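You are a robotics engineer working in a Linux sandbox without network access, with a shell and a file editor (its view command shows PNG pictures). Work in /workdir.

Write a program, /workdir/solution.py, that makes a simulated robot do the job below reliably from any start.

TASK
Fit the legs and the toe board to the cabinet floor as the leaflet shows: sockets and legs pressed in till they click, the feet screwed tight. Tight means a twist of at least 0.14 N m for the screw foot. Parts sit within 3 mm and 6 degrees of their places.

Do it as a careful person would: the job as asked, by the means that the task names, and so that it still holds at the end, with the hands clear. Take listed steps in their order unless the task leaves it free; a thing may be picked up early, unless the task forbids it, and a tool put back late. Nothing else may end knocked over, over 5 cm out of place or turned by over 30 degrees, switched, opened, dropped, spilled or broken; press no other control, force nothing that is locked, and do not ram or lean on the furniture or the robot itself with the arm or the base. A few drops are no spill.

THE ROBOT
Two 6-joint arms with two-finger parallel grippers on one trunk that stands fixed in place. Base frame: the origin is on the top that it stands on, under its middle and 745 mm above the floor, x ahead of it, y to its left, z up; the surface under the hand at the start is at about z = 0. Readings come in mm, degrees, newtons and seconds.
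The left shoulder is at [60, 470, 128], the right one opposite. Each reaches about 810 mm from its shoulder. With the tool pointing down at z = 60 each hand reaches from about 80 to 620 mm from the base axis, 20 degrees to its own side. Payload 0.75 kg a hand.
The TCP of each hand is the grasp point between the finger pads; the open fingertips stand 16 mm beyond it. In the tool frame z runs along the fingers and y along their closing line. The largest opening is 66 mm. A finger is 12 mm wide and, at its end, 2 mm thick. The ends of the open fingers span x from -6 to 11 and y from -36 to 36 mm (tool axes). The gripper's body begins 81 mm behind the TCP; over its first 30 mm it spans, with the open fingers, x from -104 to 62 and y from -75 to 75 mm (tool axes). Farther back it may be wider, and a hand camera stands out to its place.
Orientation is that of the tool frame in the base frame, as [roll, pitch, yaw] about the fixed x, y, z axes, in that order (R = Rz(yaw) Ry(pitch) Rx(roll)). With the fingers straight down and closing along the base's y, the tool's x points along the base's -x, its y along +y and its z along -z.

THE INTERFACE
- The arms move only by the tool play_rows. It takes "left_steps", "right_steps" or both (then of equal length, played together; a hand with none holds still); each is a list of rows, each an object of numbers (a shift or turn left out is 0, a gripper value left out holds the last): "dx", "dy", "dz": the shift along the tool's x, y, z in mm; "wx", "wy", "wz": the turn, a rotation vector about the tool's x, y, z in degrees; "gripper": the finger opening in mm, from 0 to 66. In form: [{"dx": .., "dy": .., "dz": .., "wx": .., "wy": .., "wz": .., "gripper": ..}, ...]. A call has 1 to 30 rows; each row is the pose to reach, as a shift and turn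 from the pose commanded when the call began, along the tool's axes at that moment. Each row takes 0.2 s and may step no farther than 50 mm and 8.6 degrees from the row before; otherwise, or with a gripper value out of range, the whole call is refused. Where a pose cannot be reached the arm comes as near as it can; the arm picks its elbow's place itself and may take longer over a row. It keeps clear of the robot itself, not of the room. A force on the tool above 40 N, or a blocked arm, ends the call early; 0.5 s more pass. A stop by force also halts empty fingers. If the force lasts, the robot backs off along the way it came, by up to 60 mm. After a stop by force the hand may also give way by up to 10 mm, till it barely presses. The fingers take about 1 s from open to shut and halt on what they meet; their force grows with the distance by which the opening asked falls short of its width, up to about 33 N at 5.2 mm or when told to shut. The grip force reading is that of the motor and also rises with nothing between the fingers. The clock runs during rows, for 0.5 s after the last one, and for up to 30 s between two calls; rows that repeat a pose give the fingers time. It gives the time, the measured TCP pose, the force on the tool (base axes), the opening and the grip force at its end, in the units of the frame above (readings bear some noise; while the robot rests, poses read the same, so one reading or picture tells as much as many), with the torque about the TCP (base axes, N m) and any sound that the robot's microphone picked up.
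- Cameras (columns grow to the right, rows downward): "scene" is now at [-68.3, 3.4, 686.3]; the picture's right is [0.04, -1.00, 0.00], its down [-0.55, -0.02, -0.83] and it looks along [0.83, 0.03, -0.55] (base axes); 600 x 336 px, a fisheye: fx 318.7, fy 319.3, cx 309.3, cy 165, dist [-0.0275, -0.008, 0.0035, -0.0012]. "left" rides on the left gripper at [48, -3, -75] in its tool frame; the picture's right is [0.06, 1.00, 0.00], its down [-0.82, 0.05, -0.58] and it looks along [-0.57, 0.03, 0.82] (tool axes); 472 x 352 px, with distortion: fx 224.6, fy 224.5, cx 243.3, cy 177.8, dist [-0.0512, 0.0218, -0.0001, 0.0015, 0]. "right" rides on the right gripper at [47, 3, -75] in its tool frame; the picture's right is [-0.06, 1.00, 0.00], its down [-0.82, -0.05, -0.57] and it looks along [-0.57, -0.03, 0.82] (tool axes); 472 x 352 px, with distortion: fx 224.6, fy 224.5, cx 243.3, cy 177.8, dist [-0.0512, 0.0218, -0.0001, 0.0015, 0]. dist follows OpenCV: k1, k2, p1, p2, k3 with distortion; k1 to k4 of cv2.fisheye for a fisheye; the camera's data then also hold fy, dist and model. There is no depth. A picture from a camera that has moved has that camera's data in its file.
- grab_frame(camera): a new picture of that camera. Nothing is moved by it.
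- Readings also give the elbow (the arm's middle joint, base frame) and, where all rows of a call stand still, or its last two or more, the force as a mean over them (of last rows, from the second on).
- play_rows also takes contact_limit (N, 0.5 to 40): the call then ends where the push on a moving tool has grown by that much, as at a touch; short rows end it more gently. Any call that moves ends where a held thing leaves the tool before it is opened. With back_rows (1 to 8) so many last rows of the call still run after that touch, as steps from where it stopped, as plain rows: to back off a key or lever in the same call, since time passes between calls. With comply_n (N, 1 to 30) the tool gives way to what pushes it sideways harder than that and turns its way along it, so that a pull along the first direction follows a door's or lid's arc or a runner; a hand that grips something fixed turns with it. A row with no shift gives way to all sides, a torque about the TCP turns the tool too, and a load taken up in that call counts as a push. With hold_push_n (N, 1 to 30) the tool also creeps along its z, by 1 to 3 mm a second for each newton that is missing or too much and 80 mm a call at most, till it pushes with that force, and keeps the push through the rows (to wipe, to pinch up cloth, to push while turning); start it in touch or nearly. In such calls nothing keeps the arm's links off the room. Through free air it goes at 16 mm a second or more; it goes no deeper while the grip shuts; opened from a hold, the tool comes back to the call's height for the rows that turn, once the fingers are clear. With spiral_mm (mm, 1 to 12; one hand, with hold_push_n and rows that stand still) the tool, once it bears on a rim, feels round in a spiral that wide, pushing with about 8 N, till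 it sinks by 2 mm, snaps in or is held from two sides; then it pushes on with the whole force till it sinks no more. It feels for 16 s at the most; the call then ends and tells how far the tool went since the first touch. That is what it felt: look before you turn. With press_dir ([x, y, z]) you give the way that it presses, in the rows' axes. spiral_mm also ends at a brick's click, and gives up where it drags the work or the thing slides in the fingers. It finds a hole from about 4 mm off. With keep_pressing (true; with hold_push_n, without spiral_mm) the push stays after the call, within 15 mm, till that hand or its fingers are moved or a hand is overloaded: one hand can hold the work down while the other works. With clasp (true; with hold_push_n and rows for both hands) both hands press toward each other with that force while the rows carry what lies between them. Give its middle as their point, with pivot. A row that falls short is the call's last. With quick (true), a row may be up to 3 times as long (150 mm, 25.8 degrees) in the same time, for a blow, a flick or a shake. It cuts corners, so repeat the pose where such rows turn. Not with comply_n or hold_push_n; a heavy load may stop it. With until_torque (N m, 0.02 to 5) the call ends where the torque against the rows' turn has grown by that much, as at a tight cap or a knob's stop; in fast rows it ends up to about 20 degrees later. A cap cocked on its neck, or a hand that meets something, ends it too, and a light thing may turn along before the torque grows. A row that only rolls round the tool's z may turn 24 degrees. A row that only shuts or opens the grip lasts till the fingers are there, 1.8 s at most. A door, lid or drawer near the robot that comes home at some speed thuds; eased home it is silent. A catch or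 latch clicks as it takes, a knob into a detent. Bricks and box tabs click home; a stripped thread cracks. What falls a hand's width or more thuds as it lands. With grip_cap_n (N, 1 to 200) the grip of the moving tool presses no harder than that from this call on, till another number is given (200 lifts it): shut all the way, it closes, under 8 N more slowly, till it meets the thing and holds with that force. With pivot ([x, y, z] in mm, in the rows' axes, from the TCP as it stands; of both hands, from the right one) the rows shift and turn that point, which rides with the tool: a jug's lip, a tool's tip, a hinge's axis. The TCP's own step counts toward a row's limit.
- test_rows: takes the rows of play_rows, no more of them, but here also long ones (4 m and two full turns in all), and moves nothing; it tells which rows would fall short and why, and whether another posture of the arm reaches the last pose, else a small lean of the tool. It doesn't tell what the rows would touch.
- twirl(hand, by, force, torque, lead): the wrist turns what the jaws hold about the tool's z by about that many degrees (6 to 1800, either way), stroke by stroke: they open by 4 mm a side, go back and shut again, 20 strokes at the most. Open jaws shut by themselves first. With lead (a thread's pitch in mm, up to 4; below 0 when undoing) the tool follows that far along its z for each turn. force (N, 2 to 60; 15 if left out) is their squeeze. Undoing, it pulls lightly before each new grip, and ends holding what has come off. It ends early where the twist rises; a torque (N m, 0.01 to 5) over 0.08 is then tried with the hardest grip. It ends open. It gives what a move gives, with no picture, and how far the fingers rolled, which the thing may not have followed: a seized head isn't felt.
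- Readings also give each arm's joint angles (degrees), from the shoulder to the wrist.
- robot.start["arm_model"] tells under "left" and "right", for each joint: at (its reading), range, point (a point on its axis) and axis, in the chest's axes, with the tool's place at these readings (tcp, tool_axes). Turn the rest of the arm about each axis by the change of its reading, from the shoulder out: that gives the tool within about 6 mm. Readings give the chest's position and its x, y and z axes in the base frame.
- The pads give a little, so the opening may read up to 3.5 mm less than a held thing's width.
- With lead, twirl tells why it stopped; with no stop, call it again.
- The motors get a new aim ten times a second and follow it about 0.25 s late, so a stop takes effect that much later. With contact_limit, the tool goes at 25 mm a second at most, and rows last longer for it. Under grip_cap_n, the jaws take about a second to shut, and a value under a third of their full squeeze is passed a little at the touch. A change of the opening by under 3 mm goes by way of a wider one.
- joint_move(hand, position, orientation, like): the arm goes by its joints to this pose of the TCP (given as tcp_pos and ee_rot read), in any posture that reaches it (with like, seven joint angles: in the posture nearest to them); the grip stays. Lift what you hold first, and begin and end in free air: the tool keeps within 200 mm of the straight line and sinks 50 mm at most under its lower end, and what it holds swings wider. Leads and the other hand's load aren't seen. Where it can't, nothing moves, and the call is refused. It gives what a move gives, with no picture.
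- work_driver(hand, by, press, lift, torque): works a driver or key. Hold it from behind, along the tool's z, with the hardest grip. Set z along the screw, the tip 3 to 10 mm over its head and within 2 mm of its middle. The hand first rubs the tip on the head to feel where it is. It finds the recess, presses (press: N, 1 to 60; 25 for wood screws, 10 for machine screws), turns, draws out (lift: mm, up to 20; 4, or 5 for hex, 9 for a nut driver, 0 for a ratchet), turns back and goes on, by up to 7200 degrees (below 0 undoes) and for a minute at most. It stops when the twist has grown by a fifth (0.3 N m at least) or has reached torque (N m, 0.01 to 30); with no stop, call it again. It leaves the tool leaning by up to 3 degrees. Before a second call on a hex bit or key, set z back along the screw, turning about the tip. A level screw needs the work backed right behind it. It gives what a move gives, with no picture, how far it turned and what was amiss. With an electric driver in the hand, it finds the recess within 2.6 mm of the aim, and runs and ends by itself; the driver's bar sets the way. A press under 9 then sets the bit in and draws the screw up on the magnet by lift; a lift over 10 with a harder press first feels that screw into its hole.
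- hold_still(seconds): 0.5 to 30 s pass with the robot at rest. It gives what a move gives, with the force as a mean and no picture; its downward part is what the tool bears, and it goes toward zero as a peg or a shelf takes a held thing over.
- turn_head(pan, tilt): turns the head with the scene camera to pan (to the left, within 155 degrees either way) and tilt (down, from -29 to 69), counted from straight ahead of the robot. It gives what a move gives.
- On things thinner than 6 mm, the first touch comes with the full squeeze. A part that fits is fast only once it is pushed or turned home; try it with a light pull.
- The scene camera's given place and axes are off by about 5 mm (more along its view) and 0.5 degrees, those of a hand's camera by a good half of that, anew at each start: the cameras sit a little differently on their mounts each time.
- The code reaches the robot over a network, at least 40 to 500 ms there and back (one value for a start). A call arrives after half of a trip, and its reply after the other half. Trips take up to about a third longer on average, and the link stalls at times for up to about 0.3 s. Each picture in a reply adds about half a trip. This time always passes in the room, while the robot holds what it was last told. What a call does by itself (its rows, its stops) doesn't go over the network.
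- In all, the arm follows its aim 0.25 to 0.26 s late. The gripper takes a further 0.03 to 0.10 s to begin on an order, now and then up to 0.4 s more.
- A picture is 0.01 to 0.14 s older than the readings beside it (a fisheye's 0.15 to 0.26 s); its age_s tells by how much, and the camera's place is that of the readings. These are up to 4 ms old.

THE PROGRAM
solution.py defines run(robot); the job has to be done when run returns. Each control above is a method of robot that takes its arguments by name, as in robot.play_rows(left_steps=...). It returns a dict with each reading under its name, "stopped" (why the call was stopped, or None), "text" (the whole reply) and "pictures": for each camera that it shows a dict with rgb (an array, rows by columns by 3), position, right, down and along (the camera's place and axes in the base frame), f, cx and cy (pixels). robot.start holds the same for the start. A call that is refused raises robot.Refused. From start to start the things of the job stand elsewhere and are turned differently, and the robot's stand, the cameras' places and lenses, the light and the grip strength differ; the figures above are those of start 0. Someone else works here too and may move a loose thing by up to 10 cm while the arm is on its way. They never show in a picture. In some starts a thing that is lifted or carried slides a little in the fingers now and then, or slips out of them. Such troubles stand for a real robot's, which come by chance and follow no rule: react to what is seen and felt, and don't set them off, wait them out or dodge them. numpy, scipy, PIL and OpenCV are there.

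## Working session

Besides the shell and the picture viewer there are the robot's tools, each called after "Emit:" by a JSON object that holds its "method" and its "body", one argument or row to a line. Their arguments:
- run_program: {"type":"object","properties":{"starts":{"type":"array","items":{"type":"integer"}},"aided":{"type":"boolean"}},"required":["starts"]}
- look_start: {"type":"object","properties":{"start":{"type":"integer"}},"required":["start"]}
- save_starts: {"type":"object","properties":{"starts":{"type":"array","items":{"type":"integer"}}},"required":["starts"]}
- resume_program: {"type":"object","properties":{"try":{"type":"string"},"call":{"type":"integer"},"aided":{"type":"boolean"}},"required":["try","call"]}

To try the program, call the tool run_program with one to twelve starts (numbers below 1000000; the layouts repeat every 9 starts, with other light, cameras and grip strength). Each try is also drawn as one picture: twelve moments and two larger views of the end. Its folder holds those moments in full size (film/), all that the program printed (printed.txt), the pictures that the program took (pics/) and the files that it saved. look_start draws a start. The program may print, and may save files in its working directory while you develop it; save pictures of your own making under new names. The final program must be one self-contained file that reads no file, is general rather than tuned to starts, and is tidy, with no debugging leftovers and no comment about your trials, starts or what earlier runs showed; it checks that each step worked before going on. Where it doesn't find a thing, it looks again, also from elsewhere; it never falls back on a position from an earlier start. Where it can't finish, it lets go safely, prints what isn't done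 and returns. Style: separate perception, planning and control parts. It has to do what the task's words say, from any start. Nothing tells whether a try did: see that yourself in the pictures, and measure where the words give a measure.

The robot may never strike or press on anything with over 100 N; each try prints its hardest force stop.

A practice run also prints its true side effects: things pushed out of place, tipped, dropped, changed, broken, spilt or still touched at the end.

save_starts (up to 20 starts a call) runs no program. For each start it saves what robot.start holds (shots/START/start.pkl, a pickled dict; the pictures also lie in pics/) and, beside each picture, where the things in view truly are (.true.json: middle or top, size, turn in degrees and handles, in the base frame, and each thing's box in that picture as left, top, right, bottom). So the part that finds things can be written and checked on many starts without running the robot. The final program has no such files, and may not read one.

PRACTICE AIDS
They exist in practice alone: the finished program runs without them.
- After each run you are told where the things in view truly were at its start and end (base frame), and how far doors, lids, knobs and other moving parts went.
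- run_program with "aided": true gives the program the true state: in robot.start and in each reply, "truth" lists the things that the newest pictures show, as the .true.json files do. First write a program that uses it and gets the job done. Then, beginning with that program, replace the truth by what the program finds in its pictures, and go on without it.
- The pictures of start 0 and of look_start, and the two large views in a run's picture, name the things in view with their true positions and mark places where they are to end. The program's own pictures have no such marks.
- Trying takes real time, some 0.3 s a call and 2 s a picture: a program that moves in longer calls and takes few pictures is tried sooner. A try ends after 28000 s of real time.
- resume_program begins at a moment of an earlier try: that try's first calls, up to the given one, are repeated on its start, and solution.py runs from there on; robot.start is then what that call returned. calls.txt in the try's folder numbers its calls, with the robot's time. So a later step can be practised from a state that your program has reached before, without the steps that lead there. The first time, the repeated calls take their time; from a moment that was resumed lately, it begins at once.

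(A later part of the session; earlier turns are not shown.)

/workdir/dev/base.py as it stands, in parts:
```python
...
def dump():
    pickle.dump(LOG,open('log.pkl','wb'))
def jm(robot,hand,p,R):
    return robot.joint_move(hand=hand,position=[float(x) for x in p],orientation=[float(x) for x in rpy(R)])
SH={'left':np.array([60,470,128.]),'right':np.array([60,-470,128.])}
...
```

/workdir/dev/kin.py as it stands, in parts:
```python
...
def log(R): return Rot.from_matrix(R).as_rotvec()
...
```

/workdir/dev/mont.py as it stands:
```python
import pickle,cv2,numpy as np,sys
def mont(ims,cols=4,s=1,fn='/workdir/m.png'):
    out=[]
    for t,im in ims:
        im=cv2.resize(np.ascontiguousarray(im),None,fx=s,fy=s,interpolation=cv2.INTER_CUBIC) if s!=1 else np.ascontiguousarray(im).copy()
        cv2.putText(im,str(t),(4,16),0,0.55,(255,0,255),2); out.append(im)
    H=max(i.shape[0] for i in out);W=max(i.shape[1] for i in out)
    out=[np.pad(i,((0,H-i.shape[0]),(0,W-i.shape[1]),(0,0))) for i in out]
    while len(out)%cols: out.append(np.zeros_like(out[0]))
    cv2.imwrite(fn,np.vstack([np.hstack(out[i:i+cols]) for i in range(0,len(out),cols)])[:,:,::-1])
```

View /workdir/m.png

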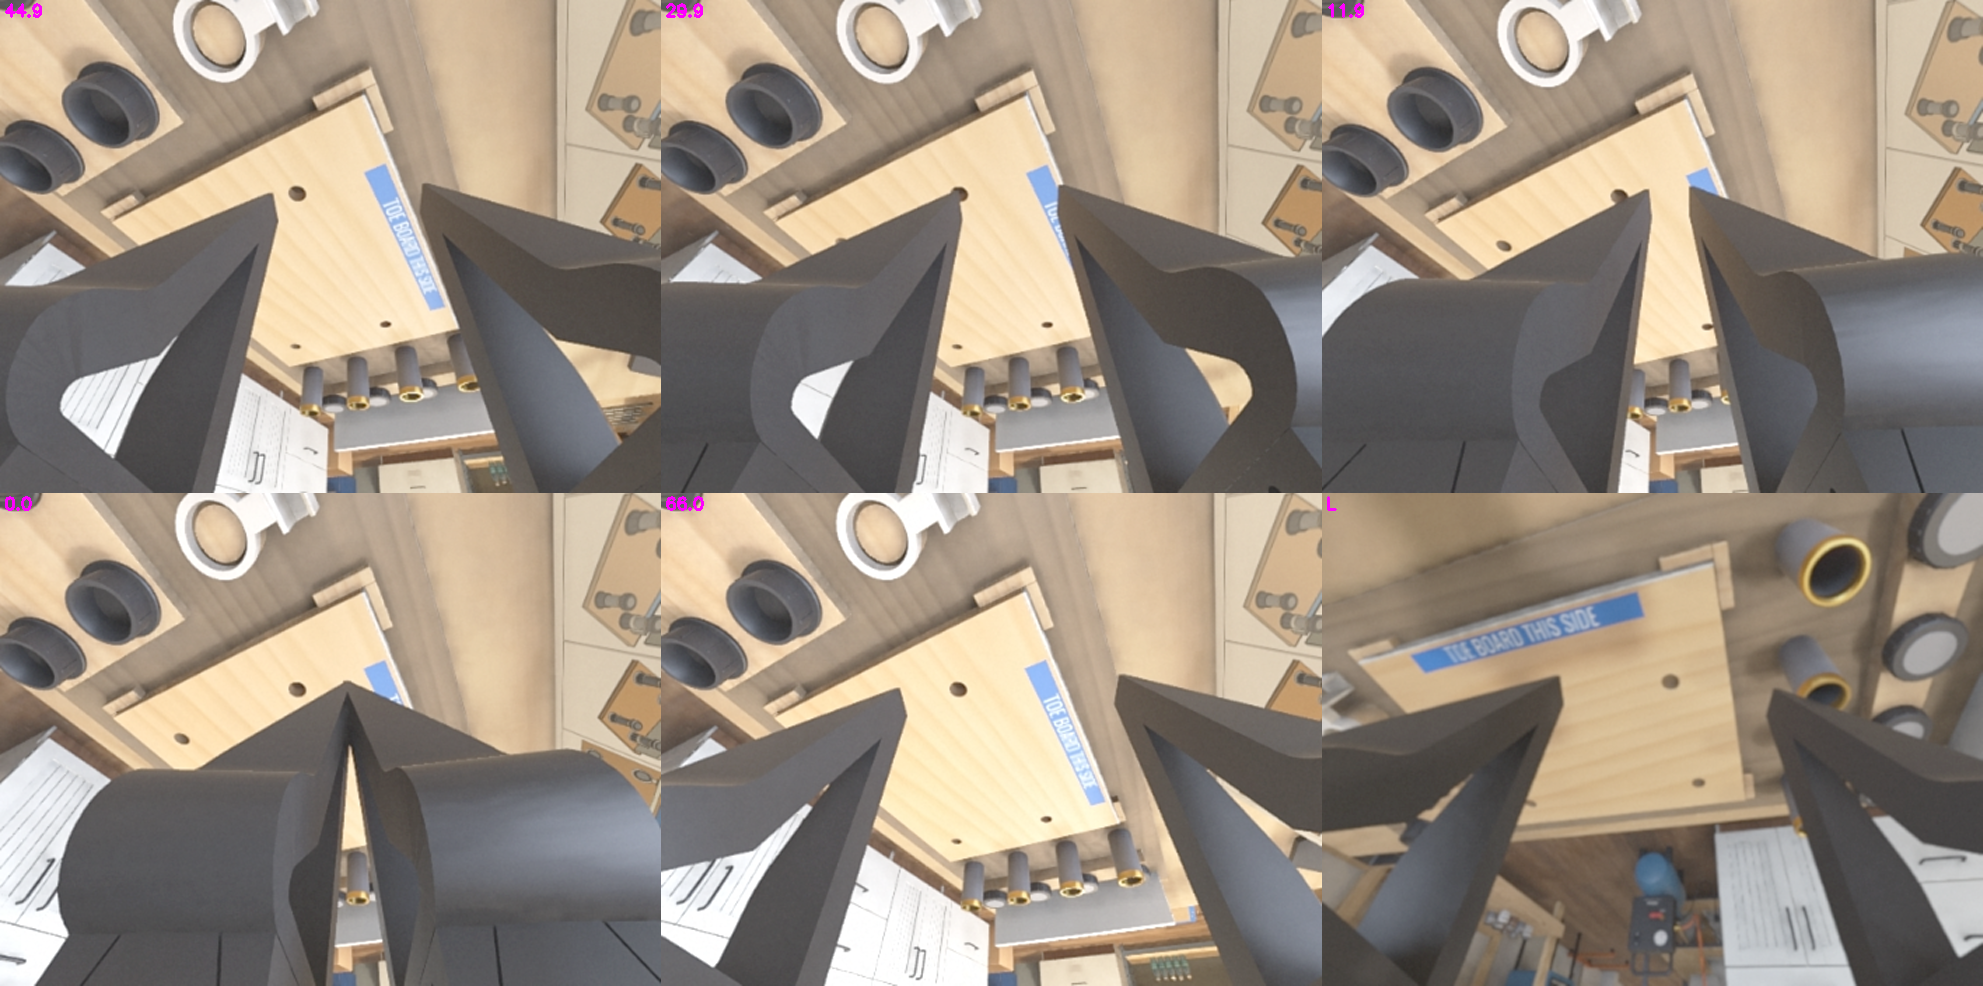

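View /workdir/m2.png

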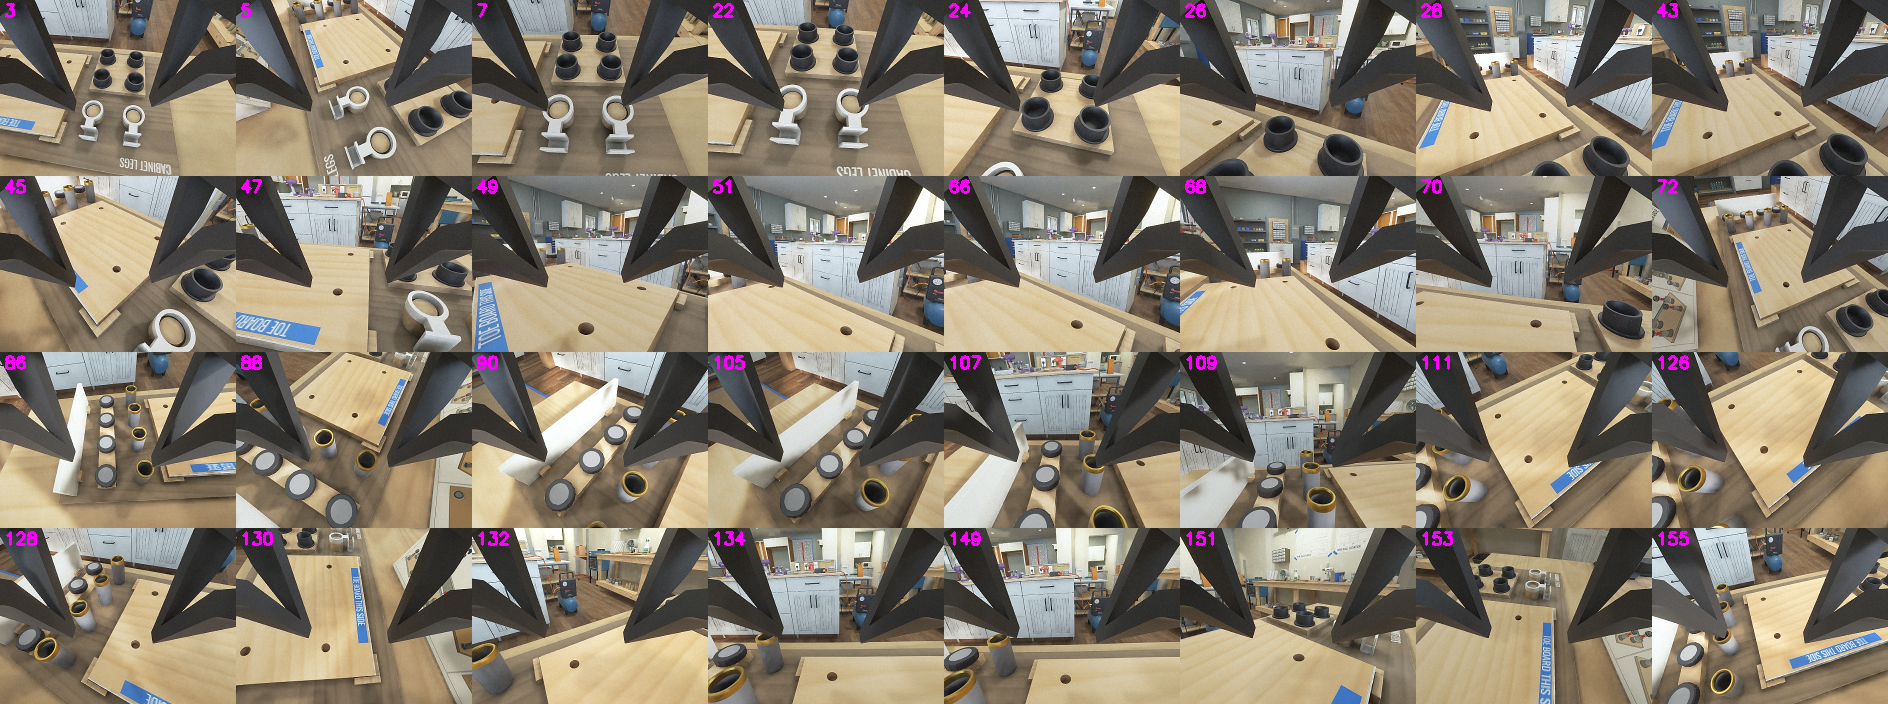

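```bash
mkdir -p /workdir/src; cd /workdir; cat > src/a_geom.py <<'E'
import itertools
import math

import cv2
import numpy as np
from scipy.spatial.transform import Rotation

# ======================================================================================
# Geometry (mm and radians unless a name says degrees; poses are 4 x 4 matrices)
# ======================================================================================

UP = np.array([0.0, 0.0, 1.0])


def unit(v):
    v = np.asarray(v, float)
    return v / np.maximum(np.linalg.norm(v, axis=-1, keepdims=True), 1e-12)


def rot(v):
    return cv2.Rodrigues(np.asarray(v, float).reshape(3))[0]


def rot_log(R):
    return Rotation.from_matrix(R).as_rotvec()


def rot_z(angle):
    return rot([0, 0, angle])


def pose(p=(0, 0, 0), R=None):
    T = np.eye(4)
    T[:3, 3] = p
    if R is not None:
        T[:3, :3] = R
    return T


def inverse(T):
    return pose(-T[:3, :3].T @ T[:3, 3], T[:3, :3].T)


def apply(T, points):
    return np.asarray(points, float) @ T[:3, :3].T + T[:3, 3]


def shifted(T, shift):
    return pose(T[:3, 3] + shift, T[:3, :3])


def turned(T, R, about):
    """The pose T turned by R about a point."""
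    return pose(about + R @ (T[:3, 3] - about), R @ T[:3, :3])


def nudged(T, twist):
    """The pose T shifted by twist[:3] and turned about its own origin by twist[3:]."""
    return pose(T[:3, 3] + twist[:3], rot(twist[3:]) @ T[:3, :3])


def gap(A, B):
    """The twist that takes B to A."""
    return np.r_[A[:3, 3] - B[:3, 3], rot_log(A[:3, :3] @ B[:3, :3].T)]


def yaw_of(T):
    return math.atan2(T[1, 0], T[0, 0])


def lean_of(T):
    return math.acos(min(1.0, T[2, 2]))


def wrap(angle, period=2 * math.pi):
    return (angle + period / 2) % period - period / 2


def swing(a, b):
    """The shortest turn that takes direction a to direction b."""
    axis = np.cross(unit(a), unit(b))
    return rot(unit(axis) * math.atan2(np.linalg.norm(axis), unit(a) @ unit(b)))


def spread(shift, degrees):
    """Standard deviations of a twist."""
    return np.r_[np.broadcast_to(shift, 3), np.radians(np.broadcast_to(degrees, 3))]


E
cat > src/b_shapes.py <<'E'
# ======================================================================================
# Perception: solids that can be drawn and matched against pictures
# ======================================================================================

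COLOURS = {
    "birch": (222, 184, 134), "beech": (190, 155, 112), "mat": (122, 102, 82), "bench": (200, 165, 115),
    "black": (52, 53, 58), "cavity": (36, 37, 40), "steel": (125, 127, 140), "brass": (190, 148, 62),
    "pad": (135, 135, 140), "white": (222, 220, 216), "blue": (80, 125, 195), "bore": (105, 75, 48),
    "finger": (46, 45, 46),
}


class Lathe:
    """A solid of revolution about z. The outline is (radius, z, colour of the face that follows), anticlockwise."""

    def __init__(self, outline):
        self.r = np.array([o[0] for o in outline], float)
        self.z = np.array([o[1] for o in outline], float)
        normals = unit(np.c_[np.diff(self.z), -np.diff(self.r)])
        self.colour = np.array([COLOURS[o[2]] for o in outline[:-1]]) * (0.74 + 0.26 * normals[:, 1:])
        reach = self.r.max()
        self.corners = np.array(list(itertools.product((-reach, reach), (-reach, reach), (self.z.min(), self.z.max()))))

    def hit(self, eye, rays):
        """Distance along each ray to the solid, and the colour there."""
        r0, z0, dr, dz = self.r[:-1], self.z[:-1], np.diff(self.r), np.diff(self.z)
        flat = np.abs(dz) < 1e-9
        slope = dr / np.where(flat, 1, dz)
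        up = np.where(np.abs(rays[:, 2:]) < 1e-9, 1e-9, rays[:, 2:])
        base = r0 + slope * (eye[2] - z0)
        a = (rays[:, :2] ** 2).sum(1)[:, None] - (slope * up) ** 2
        b = (rays[:, :2] @ eye[:2])[:, None] - base * slope * up
        disc = b * b - a * (eye[:2] @ eye[:2] - base ** 2)
        root = np.sqrt(np.maximum(disc, 0))
        best = np.full(a.shape, np.inf)
        for sign in (1, -1):
            t = (-b + sign * root) / np.where(np.abs(a) < 1e-12, 1e-12, a)
            along = (eye[2] + t * up - z0) / np.where(flat, 1, dz)
            good = (disc > 0) & (t > 0) & (along >= 0) & (along <= 1) & ~flat
            best = np.where(good & (t < best), t, best)
        t = (z0 - eye[2]) / up
        along = (np.hypot(eye[0] + t * rays[:, :1], eye[1] + t * rays[:, 1:2]) - r0) / np.where(dr == 0, 1, dr)
        best = np.where(flat & (t > 0) & (along >= 0) & (along <= 1), t, best)
        return best.min(1), self.colour[best.argmin(1)]

    def edges(self, eye, step):
        """Points and tangents along the rims and the outline seen from the eye; step is the angle between points."""
        points, tangents = [], []
        distance, bearing = math.hypot(eye[0], eye[1]), math.atan2(eye[1], eye[0])
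        pitch = step * max(40.0, math.hypot(distance, eye[2] - self.z.mean()))
        for r, z in zip(self.r, self.z):
            if r > 0:
                a = bearing + np.linspace(0, 2 * math.pi, int(np.clip(6.3 * r / pitch, 14, 60)), endpoint=False)
                points.append(np.c_[r * np.cos(a), r * np.sin(a), np.full(len(a), z)])
                tangents.append(np.c_[-np.sin(a), np.cos(a), 0 * a])
        for r0, r1, z0, z1 in zip(self.r, self.r[1:], self.z, self.z[1:]):
            count = int(abs(z1 - z0) / pitch)
            cosine = (r0 + (r1 - r0) / (z1 - z0) * (eye[2] - z0)) / max(distance, 1e-6) if count else 1
            if abs(cosine) < 1:
                for a in (bearing + math.acos(cosine), bearing - math.acos(cosine)):
                    ends = np.array([[r * math.cos(a), r * math.sin(a), z] for r, z in ((r0, z0), (r1, z1))])
                    share = (np.arange(count)[:, None] + 0.5) / count
                    points.append(ends[0] + share * (ends[1] - ends[0]))
                    tangents.append(np.tile(unit(ends[1] - ends[0]), (count, 1)))
        return np.vstack(points), np.vstack(tangents)


class Block:
    """A box between two corners."""

    def __init__(self, low, high, colour):
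        self.low, self.high = np.minimum(low, high).astype(float), np.maximum(low, high).astype(float)
        self.colour = np.array(COLOURS[colour], float)
        self.corners = np.array(list(itertools.product(*zip(self.low, self.high))))

    def hit(self, eye, rays):
        rays = np.where(np.abs(rays) < 1e-9, 1e-9, rays)
        a, b = (self.low - eye) / rays, (self.high - eye) / rays
        enter = np.minimum(a, b)
        near, far = enter.max(1), np.maximum(a, b).min(1)
        shade = np.where(enter.argmax(1) == 2, 1.0, 0.74)
        return np.where((near <= far) & (near > 0), near, np.inf), self.colour * shade[:, None]

    def edges(self, eye, step):
        points, tangents = [], []
        for i, j in itertools.combinations(range(8), 2):
            if i ^ j in (1, 2, 4):
                line = line_points(self.corners[i], self.corners[j], eye, step)
                points.append(line)
                tangents.append(np.tile(unit(self.corners[j] - self.corners[i]), (len(line), 1)))
        return np.vstack(points), np.vstack(tangents)


def line_points(a, b, eye, step):
    """Points between a and b that lie evenly apart as seen from the eye."""
    share = np.linspace(0, 1, 25)
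    seen = unit(a + share[:, None] * (b - a) - eye)
    arc = np.r_[0, np.cumsum(np.linalg.norm(np.diff(seen, axis=0), axis=1))]
    count = int(arc[-1] / step + 0.3)
    return a + np.interp((np.arange(count) + 0.5) / max(count, 1) * arc[-1], arc, share)[:, None] * (b - a)


class Shape:
    """Solids, each with its place in the thing's own frame."""

    def __init__(self, *solids):
        self.solids = [(s[0], np.array(s[1], float)) if isinstance(s, tuple) else (s, np.zeros(3)) for s in solids]
        corners = np.vstack([solid.corners + at for solid, at in self.solids])
        self.low, self.high = corners.min(0), corners.max(0)
        self.middle, self.reach = (self.low + self.high) / 2, np.linalg.norm(self.high - self.low) / 2


class Thing:
    """A shape at a pose. doubt holds the standard deviations of that pose."""

    def __init__(self, kind, shape, T, doubt=None):
        self.kind, self.shape, self.T = kind, shape, T
        self.doubt = np.zeros(6) if doubt is None else doubt

    @property
    def p(self):
        return self.T[:3, 3]


def cast(things, eye, rays):
    """Distance, colour and index of the thing that each ray meets first."""
    depth, colour, index = np.full(len(rays), np.inf), np.zeros((len(rays), 3)), np.full(len(rays), -1)
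    for number, thing in enumerate(things):
        to_middle = apply(thing.T, thing.shape.middle) - eye
        near = np.flatnonzero(to_middle @ to_middle - np.maximum(rays @ to_middle, 0) ** 2 < thing.shape.reach ** 2)
        if len(near):
            own_eye, own_rays = apply(inverse(thing.T), eye), rays[near] @ thing.T[:3, :3]
            for solid, at in thing.shape.solids:
                t, c = solid.hit(own_eye - at, own_rays)
                first = t < depth[near]
                depth[near[first]], colour[near[first]], index[near[first]] = t[first], c[first], number
    return depth, colour, index


E
cat > src/c_view.py <<'E'
# ======================================================================================
# Perception: pictures, and fitting poses to the edges in them
# ======================================================================================

class View:
    """A picture with its lens. T is the camera's pose; mask marks the pixels that the own fingers hide."""

    def __init__(self, picture):
        self.rgb = cv2.GaussianBlur(np.asarray(picture["rgb"], np.float32), (0, 0), 0.6)
        self.height, self.width = self.rgb.shape[:2]
        self.K = np.array([[picture["f"], 0, picture["cx"]], [0, picture.get("fy", picture["f"]), picture["cy"]],
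                           [0, 0, 1.0]])
        self.dist = np.array(picture.get("dist", np.zeros(5)), float)
        self.fisheye = picture.get("model") == "fisheye"
        axes = np.array([picture["right"], picture["down"], picture["along"]], float).T
        self.T = pose(picture["position"], Rotation.from_matrix(axes).as_matrix())
        self.mask = np.zeros((self.height, self.width), bool)

    def pixels(self, local):
        """Pixels of points given in the camera's frame; those behind it land outside the picture."""
        xy = local[..., :2] / np.maximum(local[..., 2:], 1e-3)
        r2, d = np.minimum((xy ** 2).sum(-1), 6.0), self.dist
        if self.fisheye:
            r = np.sqrt(r2) + 1e-9
            a = np.arctan(r)
            xy = xy * (a * (1 + d[0] * a ** 2 + d[1] * a ** 4 + d[2] * a ** 6 + d[3] * a ** 8) / r)[..., None]
        else:
            x, y = np.clip(xy[..., 0], -3, 3), np.clip(xy[..., 1], -3, 3)
            skew = np.stack([2 * d[2] * x * y + d[3] * (r2 + 2 * x * x), d[2] * (r2 + 2 * y * y) + 2 * d[3] * x * y], -1)
            xy = xy * (1 + d[0] * r2 + d[1] * r2 ** 2 + d[4] * r2 ** 3)[..., None] + skew
        return np.clip(xy * np.diag(self.K)[:2] + self.K[:2, 2], -1e4, 1e4)

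    def project(self, points):
        return self.pixels(apply(inverse(self.T), points))

    def rays(self, uv):
        undistort = cv2.fisheye.undistortPoints if self.fisheye else cv2.undistortPoints
        xy = undistort(np.asarray(uv, float).reshape(-1, 1, 2), self.K, self.dist).reshape(-1, 2)
        return unit(np.c_[xy, np.ones(len(xy))]) @ self.T[:3, :3].T

    def on_plane(self, uv, z):
        rays = self.rays(uv)
        return self.T[:3, 3] + rays * ((z - self.T[2, 3]) / rays[:, 2:])

    def shows(self, uv, margin=3):
        u, v = uv[..., 0], uv[..., 1]
        inside = (u >= margin) & (v >= margin) & (u <= self.width - 1 - margin) & (v <= self.height - 1 - margin)
        return inside & ~self.mask[np.where(inside, v + 0.5, 0).astype(int), np.where(inside, u + 0.5, 0).astype(int)]

    def sample(self, uv):
        """Colours at an array of pixels of any shape."""
        flat = np.asarray(uv, np.float32).reshape(-1, 2)
        grid = np.resize(flat, (len(flat) // 1024 + 1, 1024, 2))
        colours = cv2.remap(self.rgb, grid[..., 0], grid[..., 1], cv2.INTER_LINEAR, borderMode=cv2.BORDER_REPLICATE)
        return colours.reshape(-1, 3)[:len(flat)].reshape(uv.shape[:-1] + (3,))


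class Edges:
    """Points on the visible edges of things, with the change of colour that is expected across each."""

    SPACING = 4.5

    def __init__(self, view, things, wanted=None):
        eye, step = view.T[:3, 3], self.SPACING / view.K[0, 0]
        local, tangents, owner = [np.zeros((0, 3))], [np.zeros((0, 3))], [np.zeros(0, int)]
        for number, thing in enumerate(things):
            if thing.kind != "backdrop" and (wanted is None or thing in wanted):
                own_eye = apply(inverse(thing.T), eye)
                for solid, at in thing.shape.solids:
                    p, t = solid.edges(own_eye - at, step)
                    local.append(p + at), tangents.append(t), owner.append(np.full(len(p), number))
        self.things = things
        self.local, self.tangent, self.owner = np.vstack(local), np.vstack(tangents), np.concatenate(owner)
        self.contrast = np.zeros((len(self.owner), 3))
        self.keep(view.shows(view.project(self.points())))
        if len(self.owner):
            offset = self.points() - eye
            self.keep(cast(things, eye, unit(offset))[0] > np.linalg.norm(offset, axis=1) - 0.7)
        if len(self.owner):
            uv, normal = self.in_picture(view)
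            sides = []
            for side in (1.2, -1.2):
                _, colour, index = cast(things, eye, view.rays(uv + side * normal))
                sides.append(np.where(index[:, None] < 0, np.nan, colour))
            dark = np.fmin(sides[0].max(1), sides[1].max(1)) < 60
            room = np.where(dark[:, None], 130.0, np.fmin(*sides))
            self.contrast = np.nan_to_num(np.where(np.isnan(sides[0]), room, sides[0])
                                          - np.where(np.isnan(sides[1]), room, sides[1]))
            self.keep(np.linalg.norm(self.contrast, axis=1) > 35)

    def keep(self, chosen):
        self.local, self.tangent = self.local[chosen], self.tangent[chosen]
        self.owner, self.contrast = self.owner[chosen], self.contrast[chosen]

    def points(self, local=None):
        poses = np.array([thing.T for thing in self.things])[self.owner]
        return np.einsum("nij,nj->ni", poses[:, :3, :3], self.local if local is None else local) + poses[:, :3, 3]

    def in_picture(self, view):
        """The points' pixels, and unit normals to the edges there."""
        uv = view.project(self.points())
        along = unit(view.project(self.points(self.local + 0.05 * self.tangent)) - uv)
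        return uv, np.c_[-along[:, 1], along[:, 0]]

    def strength(self, view, uv, normal, chosen=slice(None)):
        """How well the picture's change of colour at uv (... x points x 2) agrees with the expected one, 0 to 1."""
        change = view.sample(uv + normal) - view.sample(uv - normal)
        size = np.linalg.norm(self.contrast[chosen], axis=1)
        agree = np.maximum((change * self.contrast[chosen]).sum(-1) / size, 0)
        agree *= (agree / (np.linalg.norm(change, axis=-1) + 1e-6)) ** 2
        return agree / (agree + 8 + 0.15 * size) * view.shows(uv, 1)

    def seek(self, view, reach):
        """For each point the offset along its normal to the likeliest edge within reach, and a weight for it."""
        uv, normal = self.in_picture(view)
        offsets = np.arange(-reach - 1, reach + 1.01, 0.5)
        s = self.strength(view, uv + offsets[:, None, None] * normal, normal)
        peak = (s[1:-1] >= s[:-2]) & (s[1:-1] > s[2:]) & (s[:-2] > 0) & (s[2:] > 0)
        best = (peak * s[1:-1] * np.exp(-0.5 * (offsets[1:-1, None] / (0.8 * reach + 0.5)) ** 2)).argmax(0)
        n = np.arange(len(uv))
        before, top, after = s[best, n], s[best + 1, n], s[best + 2, n]
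        fine = 0.25 * (before - after) / np.minimum(before - 2 * top + after, -1e-6)
        weight = peak[best, n] * np.clip((top - 0.15) / 0.35, 0, 1)
        return uv, normal, offsets[best + 1] + np.clip(fine, -0.5, 0.5), weight


class Fit:
    """Moves the camera and the free things, each within its doubt, till the model's edges lie on the picture's."""

    PIXEL_NOISE = 1.6

    def __init__(self, view, things, camera_cov=None, free=(), wanted=None, pivot=None):
        self.view, self.things, self.free, self.wanted = view, things, list(free), wanted
        self.pivot = view.T[:3, 3].copy() if pivot is None else pivot
        self.rig = inverse(pose(self.pivot)) @ view.T
        self.priors = [pose(self.pivot)] + [thing.T for thing in self.free]
        self.cov = np.diag(np.concatenate([np.zeros(6)] + [thing.doubt ** 2 for thing in self.free]) + 1e-12)
        if camera_cov is not None:
            self.cov[:6, :6] += camera_cov
        self.prior_info = np.linalg.inv(self.cov)
        self.info = np.zeros_like(self.cov)
        self.state = np.zeros(len(self.cov))
        self.edges, self.matched = None, None

    def put(self, state):
        self.state = state
        self.view.T = nudged(self.priors[0], state[:6]) @ self.rig
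        for k, thing in enumerate(self.free, 1):
            thing.T = nudged(self.priors[k], state[6 * k:6 * k + 6])

    def slopes(self, uv, normal):
        """How far each edge point moves along its normal for a change of each unknown."""
        points = self.edges.points()
        push = np.stack([((self.view.project(points + 0.02 * axis) - uv) * normal).sum(1) / 0.02 for axis in np.eye(3)], 1)
        J = np.zeros((len(uv), len(self.state)))
        J[:, :6] = -np.c_[push, np.cross(points - self.pivot - self.state[:3], push)]
        for k, thing in enumerate(self.free, 1):
            own = self.edges.owner == self.things.index(thing)
            J[own, 6 * k:6 * k + 6] = np.c_[push[own], np.cross(points[own] - thing.p, push[own])]
        return J

    def refine(self, reaches):
        for reach in reaches:
            uv, normal, offset, weight = self.edges.seek(self.view, reach)
            J, change, scale = self.slopes(uv, normal), np.zeros(len(self.state)), 0.45 + 0.22 * reach
            for scale in (2.5 * scale, 1.5 * scale, scale, scale):
                w = weight / (1 + ((offset - J @ change) / scale) ** 2) ** 2 / max(self.PIXEL_NOISE, 1.5 * scale) ** 2
                self.info = J.T @ (J * w[:, None])
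                change = np.linalg.solve(self.info + self.prior_info, J.T @ (w * offset) - self.prior_info @ self.state)
            self.matched = weight * (np.abs(offset - J @ change) < 1.1)
            self.put(self.state + change)

    def scout(self, count):
        """The best of many states drawn within the doubts, best first."""
        uv, normal = self.edges.in_picture(self.view)
        chosen = np.linspace(0, len(uv) - 1, min(len(uv), 220)).astype(int)
        J = self.slopes(uv, normal)[chosen]
        offsets = np.arange(-60.0, 61.0)
        table = self.edges.strength(self.view, uv[chosen] + offsets[:, None, None] * normal[chosen], normal[chosen], chosen)
        table = cv2.GaussianBlur(cv2.dilate(table.astype(np.float32), np.ones((3, 1))), (1, 0), sigmaX=1, sigmaY=1.5)
        random, root = np.random.default_rng(0), np.linalg.cholesky(self.cov)
        draws = random.normal(size=(count, len(root))) * random.uniform(0.3, 1.3, (count, 1))
        for width in (0.35, 0.2, 0.1, 0.05):
            moves = np.clip(draws @ root.T @ J.T + 60.5, 0, 120).astype(int)
            score = table[moves, np.arange(len(chosen))].mean(1) - 0.002 * (draws ** 2).sum(1)
            best = draws[np.argsort(-score)[:count // 25]]
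            draws = np.repeat(best, 25, 0) + random.normal(size=(25 * len(best), len(root))) * width
        picks = [best[0]]
        for draw in best[1:]:
            if len(picks) < 3 and all(np.abs(J @ root @ (draw - pick)).mean() > 2 for pick in picks):
                picks.append(draw)
        return [self.state + root @ pick for pick in picks]

    def solve(self, draws=0):
        self.edges = Edges(self.view, self.things, self.wanted)
        self.matched = np.zeros(len(self.edges.owner))
        if len(self.matched) < 8:
            return self
        first, results = self.edges, []
        for start in [self.state] + (self.scout(draws) if draws else []):
            self.put(start)
            self.edges = first
            self.refine((6, 4, 3))
            results.append((self.matched.mean() - 0.002 * self.state @ self.prior_info @ self.state, self.state))
        self.put(max(results, key=lambda result: result[0])[1])
        self.edges = Edges(self.view, self.things, self.wanted)
        self.matched = np.zeros(len(self.edges.owner))
        if len(self.matched) >= 8:
            self.refine((3, 2, 1.5))
            self.cov = np.linalg.inv(self.info + self.prior_info)
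        return self

    def support(self, thing=None):
        """The share of expected edge points that were found, and their number."""
        own = self.matched if thing is None else self.matched[self.edges.owner == self.things.index(thing)]
        return (own.mean() if len(own) else 0.0), len(own)

    def doubt_of(self, thing):
        k = 6 + 6 * self.free.index(thing)
        return np.sqrt(np.diag(self.cov)[k:k + 6])


E
cat > dev/model.py <<'E'
def mk(P):
    S={}
    S['socket']=Shape(Lathe([(0,-12,'black'),(P['s_peg'],-12,'black'),(P['s_peg'],0,'black'),(P['s_fl'],0,'black'),(P['s_fl'],P['s_flh'],'black'),(P['s_out'],P['s_flh'],'black'),(P['s_out'],P['s_h'],'black'),(P['s_in'],P['s_h'],'cavity'),(P['s_in'],P['s_flh'],'cavity'),(0,P['s_flh'],'cavity')]))
    S['leg']=Shape(Lathe([(0,0,'steel'),(P['l_r'],0,'steel'),(P['l_r'],68-P['l_ch'],'brass'),(P['l_c'],68-P['l_ch'],'brass'),(P['l_c'],P['l_h'],'brass'),(P['l_in'],P['l_h'],'cavity'),(P['l_in'],30,'cavity'),(0,30,'cavity')]))
    S['foot']=Shape(Lathe([(0,-P['f_st'],'black'),(P['f_sr'],-P['f_st'],'black'),(P['f_sr'],0,'black'),(P['f_r'],0,'black'),(P['f_r'],P['f_h1'],'black'),(P['f_r2'],P['f_h'],'black'),(P['f_pad'],P['f_h'],'pad'),(0,P['f_h'],'pad')]))
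    S['clip']=Shape(Lathe([(P['c_in'],0,'white'),(P['c_out'],0,'white'),(P['c_out'],P['c_h'],'white'),(P['c_in'],P['c_h'],'white'),(P['c_in'],0,'white')]),
        Block((-P['c_x0'],-P['c_bw'],P['c_bz']),(-19,P['c_bw'],P['c_h']),'white'),
        Block((-P['c_x1'],-P['c_w'],P['c_z0']),(-P['c_x0'],P['c_w'],P['c_z1']),'white'),
        Block((-P['c_x3'],-P['c_w'],P['c_z0']),(-P['c_x2'],P['c_w'],P['c_z1']),'white'),
        Block((-P['c_x2'],-P['c_w'],P['c_z0']),(-P['c_x1'],P['c_w'],P['c_zf']),'white'))
    S['board']=Shape(Block((-152.5,-6,0),(152.5,6,80),'white'))
    hole=Lathe([(P['h_r'],0.05,'bore'),(0,0.05,'bore')])
    S['panel']=Shape(Block((-P['p_x'],-P['p_y'],-18),(P['p_x'],P['p_y'],0),'birch'),Block((P['b_x0'],-P['b_y'],0),(P['b_x1'],P['b_y'],0.05),'blue'),
        *[(hole,(x,y,0)) for x in (P['h_x0'],P['h_x1']) for y in (-P['h_y'],P['h_y'])])
    return S
P0=dict(s_peg=5.8,s_fl=25.5,s_flh=3,s_out=20.5,s_h=25,s_in=16.5,l_r=16,l_c=16.5,l_ch=7,l_h=68,l_in=12,f_st=19,f_sr=11,f_r=23,f_h1=11,f_r2=20,f_h=14,f_pad=15,
  c_in=17,c_out=21.5,c_h=12,c_bw=8,c_bz=0,c_x0=34,c_x1=37,c_x2=50.5,c_x3=53.5,c_w=14,c_z0=-22,c_z1=16,c_zf=-19,
  h_r=6,p_x=125,p_y=152.5,b_x0=-122,b_x1=-104,b_y=95,h_x0=-45,h_x1=85,h_y=105,
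  z_sock=26,z_foot=34,z_clip=34,x_clip=455,
  j_x0=350,j_x1=672,j_y0=-310,j_y1=460,k_x0=518,k_x1=667,k_y0=-267,k_y1=-118,r_x0=378,r_x1=662,r_y0=341,r_y1=375,r_z=29,post=19.5)
def world(P,S=None):
    S=S or mk(P); T=[]
    T.append(Thing('panel',S['panel'],pose((520,70,30))))
    for x in(550,635):
        for y in(-150,-235): T.append(Thing('socket',S['socket'],pose((x,y,P['z_sock']))))
    for x in(403,481,559,637):
        T.append(Thing('leg',S['leg'],pose((x,280,12)))); T.append(Thing('foot',S['foot'],pose((x,358,P['z_foot']))))
    for y in(-150,-235):
        T.append(Thing('clip',S['clip'],pose((P['x_clip'],y,P['z_clip']))))
        T.append(Thing('post',Shape(Lathe([(P['post'],12,'beech'),(P['post'],P['z_clip'],'beech'),(15.5,P['z_clip'],'beech'),(15.5,P['z_clip']+5,'beech'),(0,P['z_clip']+5,'beech')])),pose((P['x_clip'],y,0))))
    T.append(Thing('board',S['board'],pose((520,435,12))))
    T.append(Thing('jig',Shape(Block((P['j_x0'],P['j_y0'],0),(P['j_x1'],P['j_y1'],12),'mat')),pose()))
    T.append(Thing('block',Shape(Block((P['k_x0'],P['k_y0'],12),(P['k_x1'],P['k_y1'],P['z_sock']),'beech')),pose()))
    T.append(Thing('rack',Shape(Block((P['r_x0'],P['r_y0'],12),(P['r_x1'],P['r_y1'],P['r_z']),'beech')),pose()))
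    T.append(Thing('backdrop',Shape(Block((0,-600,-20),(700,600,0),'bench')),pose()))
    return T
def darkmask(v,w):
    # crude finger mask from tool-frame hull
    v.mask=finger_mask(v,v.mount,w)
def finger_mask(v,mount,w):
    m=np.zeros((v.height,v.width),np.uint8)
    for sg in(-1,1):
        pts=np.array(FING)*[1,sg,1]+[0,sg*w/2,0]
        uv=np.vstack([v.pixels(apply(inverse(mount),a+np.linspace(0,1,12)[:,None]*(b-a))) for a,b in zip(pts,np.roll(pts,-1,0))])
        cv2.fillPoly(m,[np.round(uv).astype(np.int32)],1)
    return cv2.dilate(m,np.ones((7,7),np.uint8))>0
FING=[(-5,0,16),(5,0,16),(5,2,16),(21,20,-35),(21,70,-35),(-40,70,-70),(-20,0,-70)]
def draw(v,fit,s=2,gam=0.8):
    im=cv2.resize((255*(np.clip(v.rgb,0,255)/255)**gam).astype(np.uint8),None,fx=s,fy=s,interpolation=cv2.INTER_CUBIC)
    cs,_=cv2.findContours(cv2.resize(v.mask.astype(np.uint8),None,fx=s,fy=s),cv2.RETR_LIST,cv2.CHAIN_APPROX_SIMPLE); cv2.drawContours(im,cs,-1,(0,255,255),1)
    for f in (fit if isinstance(fit,list) else [fit]):
        if len(f.edges.owner)==0: continue
        uv,n=f.edges.in_picture(f.view)
        for p,m in zip(uv,f.matched):
            cv2.circle(im,tuple(np.round(((p+0.5)*s-0.5)*16).astype(int)),20,(0,255,0) if m>0.3 else (255,0,0),-1,cv2.LINE_AA,4)
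    return np.ascontiguousarray(im[::-1,::-1]) if not v.fisheye else im
def toolT(r,h): return pose(r[h+'_tcp_pos'],Rotation.from_euler('xyz',r[h+'_ee_rot'],degrees=True).as_matrix())
E
cat > dev/lib.py <<'E'
import sys,pickle,time
sys.path.insert(0,'/workdir/dev')
for f in ('src/a_geom.py','src/b_shapes.py','src/c_view.py','dev/model.py'):
    exec(compile(open('/workdir/'+f).read(),f,'exec'))
from mont import mont
np.set_printoptions(precision=2,suppress=True,linewidth=220)
E
cat > dev/t1.py <<'E'
from lib import *
W=world(P0)
out=[]
L=pickle.load(open('/workdir/runs/006_start0/log.pkl','rb'))
for i,(t,x) in enumerate(L):
    if t!='pic': continue
    h,r,g,qc=x; v=View(g['pictures'][h]); Tt=toolT(r,h); mount=inverse(Tt)@v.T
    v.mask=finger_mask(v,mount,66)
    t0=time.time()
    f=Fit(v,W,np.diag(spread(6,3)**2),pivot=Tt[:3,3]).solve(4000)
    print(i,h,f.support(),f.state[:3],np.degrees(f.state[3:]),round(time.time()-t0,2))
    if i in(3,5,7,24,28,86,88,111,130): out.append((i,draw(v,f,1.4)))
mont(out,3)
E
cd dev; python3 t1.py
```

```text
3 right (np.float64(0.6071581924166155), 665) [-2.31 -1.36 -6.19] [-1.41 -2.32  0.58] 0.13
5 right (np.float64(0.6173346559957348), 890) [ 0.53 -0.52 -6.94] [-1.13 -2.21  0.82] 0.12
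7 right (np.float64(0.5597207875090776), 757) [-1.63 -1.33 -7.51] [-0.94 -2.77  0.63] 0.11
22 right (np.float64(0.5483679133000814), 746) [-1.5  -1.53 -7.05] [-0.82 -2.68  0.65] 0.11
24 right (np.float64(0.5450479543687973), 433) [-1.83  0.66 -3.31] [-1.53 -2.5   0.32] 0.09
26 right (np.float64(0.5358387171661473), 304) [ 3.19  0.39 -3.87] [-0.3  -0.85  1.81] 0.08
28 right (np.float64(0.5837717881285079), 541) [ 0.47  2.09 -4.13] [-1.36 -0.95  0.52] 0.1
43 right (np.float64(0.5605558105801677), 540) [ 0.51  2.18 -4.26] [-1.35 -1.02  0.54] 0.09
45 right (np.float64(0.5960159460059047), 555) [-0.62  1.26 -5.98] [-1.04 -2.39  0.33] 0.09
47 right (np.float64(0.6437296553081869), 410) [-1.24 -0.21 -5.18] [ 0.48 -3.15  1.41] 0.09
49 right (np.float64(0.8077669289764015), 213) [-2.74  5.37 -2.05] [-0.78 -1.59  1.21] 0.08
51 right (np.float64(0.6314612489951574), 86) [-1.69  5.32 -1.79] [-1.14 -1.35  0.43] 0.06
66 right (np.float64(0.5071953474527632), 73) [ 1.69  5.34 -0.43] [-1.51 -0.23  0.73] 0.06
68 right (np.float64(0.6112252223679108), 306) [-0.79  2.47 -4.6 ] [-1.29 -1.02  0.51] 0.09
70 right (np.float64(0.5620529179722187), 121) [2.3  4.09 0.26] [-1.04 -1.32  0.41] 0.07
72 right (np.float64(0.6523744733891825), 941) [-0.4   1.58 -3.8 ] [-1.05 -1.74  0.2 ] 0.11
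86 left (np.float64(0.5231252224041602), 915) [-2.75 -3.38 -0.08] [-3.18  1.6   0.51] 0.11
88 left (np.float64(0.47968437475692893), 959) [-3.65 -1.84 -1.8 ] [-3.21  1.36  1.1 ] 0.12
90 left (np.float64(0.5721647683220672), 636) [-1.5  -1.32 -0.57] [-3.76  1.32  0.88] 0.09
105 left (np.float64(0.5319899322328071), 657) [-1.27 -1.02 -0.83] [-3.76  1.14  0.78] 0.09
107 left (np.float64(0.5224669336839842), 539) [-1.04  1.64 -2.39] [-3.12  1.81  1.61] 0.09
109 left (np.float64(0.612354018574263), 496) [ 0.92  6.51 -4.25] [-2.25  1.85  2.29] 0.1
111 left (np.float64(0.5626906133132449), 511) [-4.44 -0.99  1.93] [-2.5   2.4   0.67] 0.09
126 left (np.float64(0.5293976345528183), 505) [-4.58 -1.06  3.1 ] [-2.59  2.69  1.04] 0.09
128 left (np.float64(0.5518361989767203), 658) [-4.15  0.02 -1.34] [-2.98  1.67  0.04] 0.09
130 left (np.float64(0.6286348547768584), 648) [-4.73 -1.22  3.54] [-1.58  1.94  0.77] 0.11
132 left (np.float64(0.6185655917193421), 241) [0.37 3.21 0.14] [-2.63  1.81  1.05] 0.08
134 left (np.float64(0.5219165663599847), 309) [ 1.52  4.17 -4.  ] [-2.2   2.69  1.43] 0.08
149 left (np.float64(0.5100047831617047), 296) [ 1.72  4.39 -4.57] [-2.13  2.72  1.5 ] 0.07
151 left (np.float64(0.6312624056059718), 423) [ 4.4   5.65 -1.08] [-1.71  1.92  1.87] 0.09
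153 left (np.float64(0.6174346539861444), 530) [-6.43 -2.1  -1.1 ] [-2.07  0.97  0.87] 0.09
155 left (np.float64(0.5185626961226018), 640) [-5.84 -2.07 -2.96] [-1.9   1.54  0.52] 0.09
```

View /workdir/m.png

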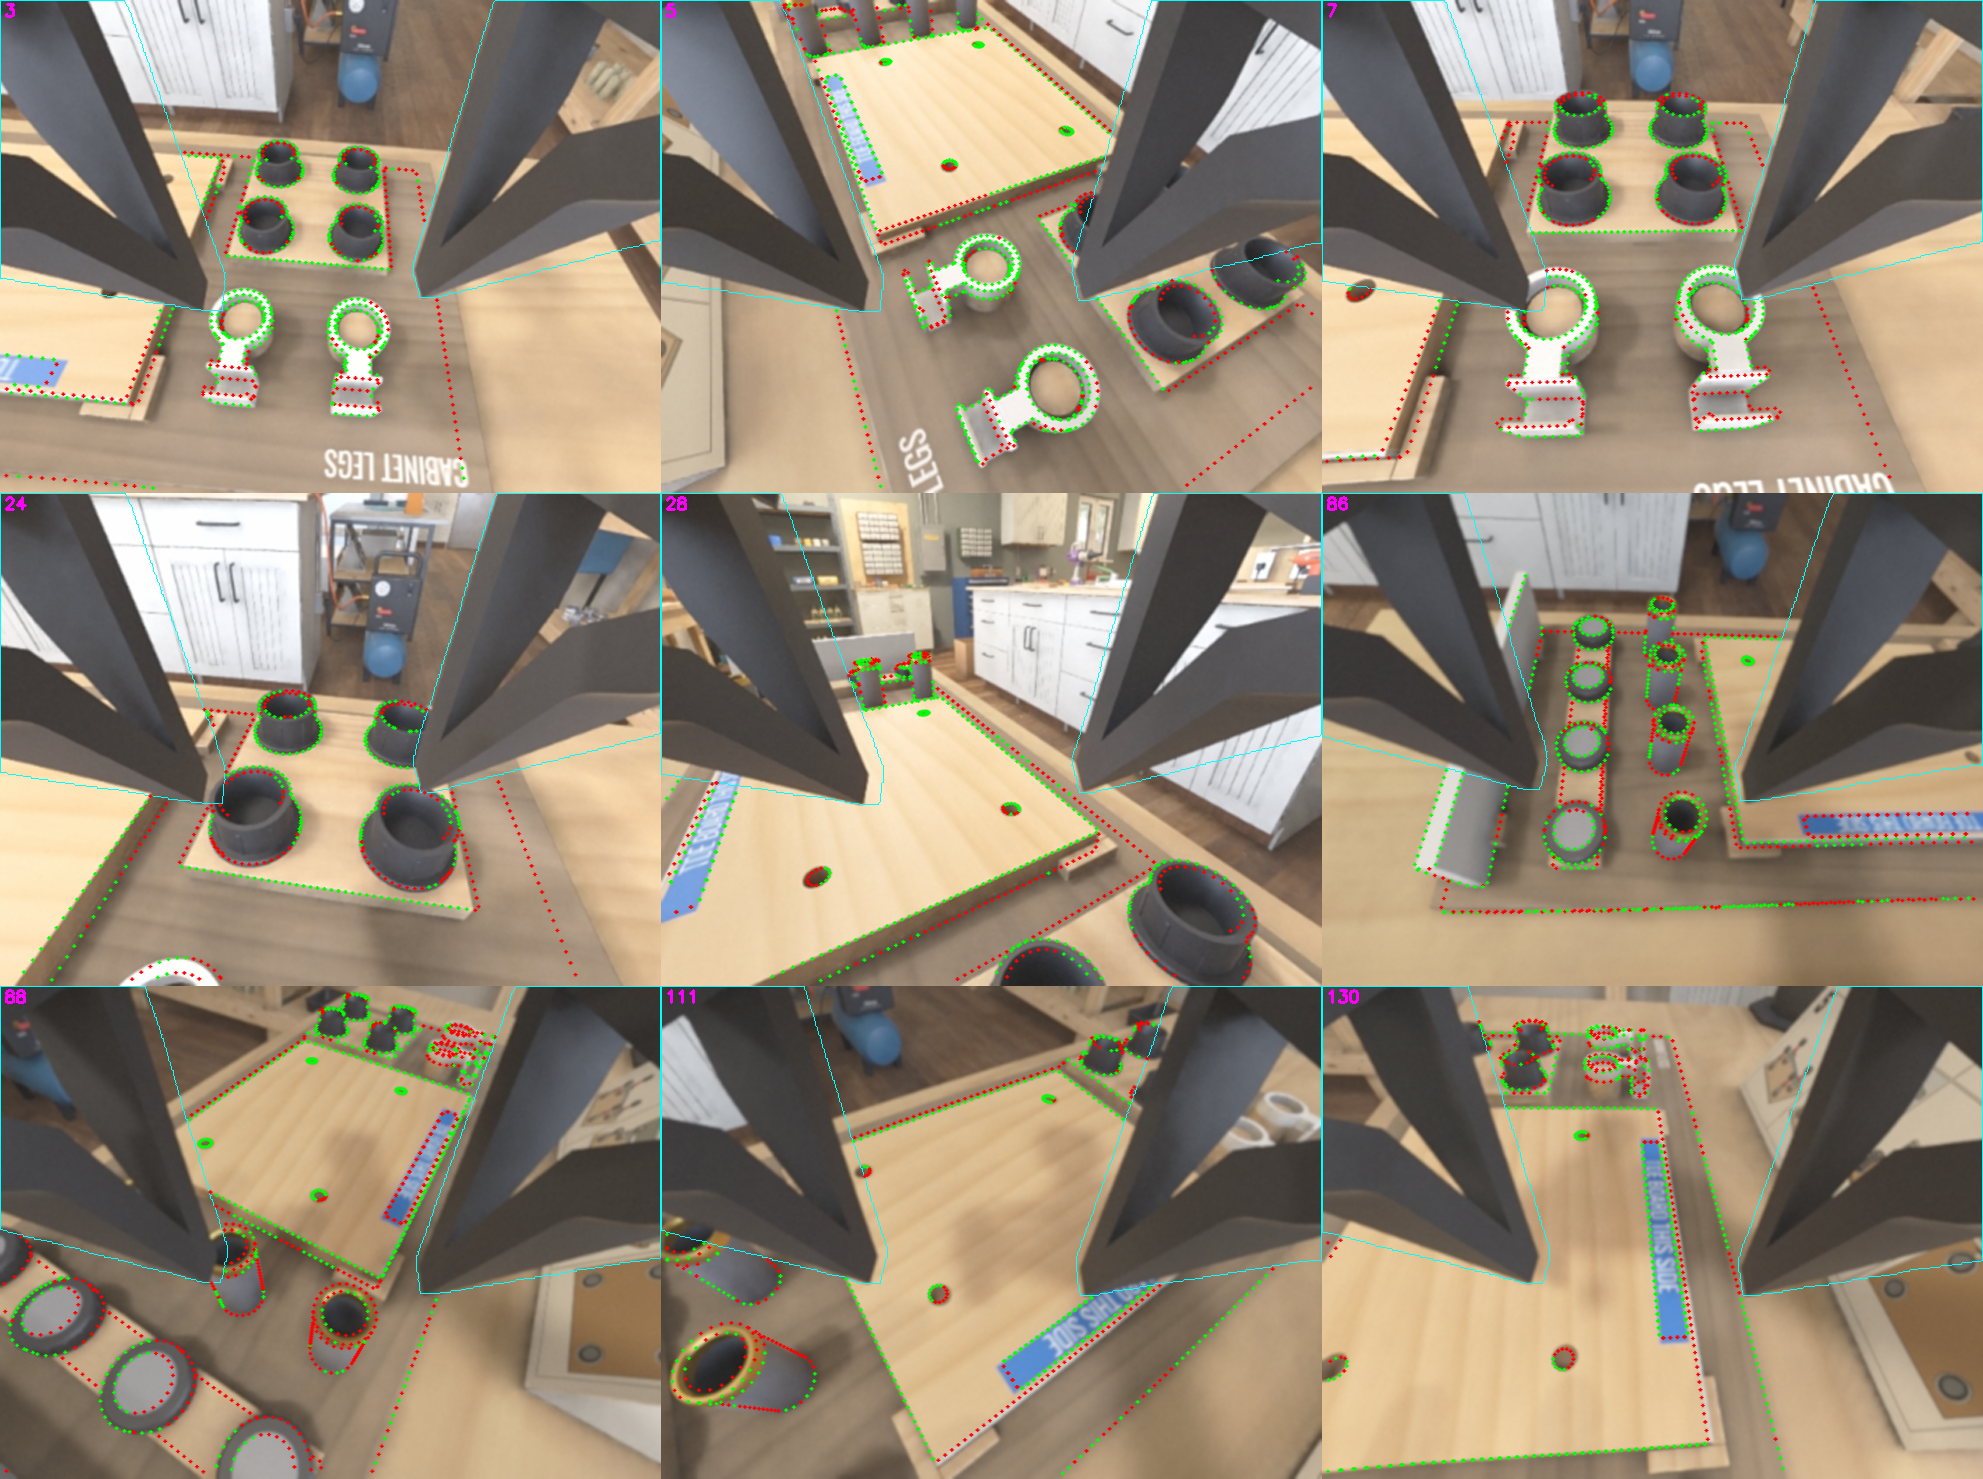

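```bash
cd /workdir/dev; cat > t2.py <<'E'
from lib import *
W=world(P0)
V=[]
for run in ('006_start0','006_start5','006_start7'):
  for i,(t,x) in enumerate(pickle.load(open(f'/workdir/runs/{run}/log.pkl','rb'))):
    if t!='pic': continue
    h,r,g,qc=x; v=View(g['pictures'][h]); Tt=toolT(r,h); mount=inverse(Tt)@v.T
    v.mask=finger_mask(v,mount,66)
    f=Fit(v,W,np.diag(spread(6,3)**2),pivot=Tt[:3,3]).solve(4000)
    V.append((run,i,h,r,g['pictures'][h],v.T,f.support()))
pickle.dump(V,open('views.pkl','wb'))
def ortho(z,s=2):
    xs=np.arange(720,320,-1/s); ys=np.arange(500,-350,-1/s); Y,X=np.meshgrid(ys,xs); Pn=np.stack([X,Y,0*X+z],-1)
    acc=np.zeros(X.shape+(3,)); ws=np.zeros(X.shape)+1e-20
    for run,i,h,r,p,T,sup in V:
        if sup[1]<400 or run=='006_start7': continue
        v=View(p); v.mask=finger_mask(v,inverse(toolT(r,h))@v.T,66); v.T=T
        uv=v.project(Pn); d=Pn-T[:3,3]; n=np.linalg.norm(d,axis=-1); w=v.shows(uv)*(np.abs(d[...,2])/n)**6/(n/200)**4
        acc+=v.sample(uv)*w[...,None]; ws+=w
    im=np.clip(acc/ws[...,None],0,255).astype(np.uint8)
    for x in range(350,720,50): cv2.line(im,(0,(720-x)*s),(12,(720-x)*s),(255,0,0)); cv2.putText(im,str(x),(14,(720-x)*s+4),0,0.4,(255,0,0))
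    for y in range(-300,500,50): cv2.line(im,((500-y)*s,0),((500-y)*s,12),(255,0,0)); cv2.putText(im,str(y),((500-y)*s-10,24),0,0.4,(255,0,0))
    return im
cv2.imwrite('/workdir/m.png',np.vstack([ortho(12),ortho(24)])[:,:,::-1])
E
python3 t2.py
```

```text
(no output)
```

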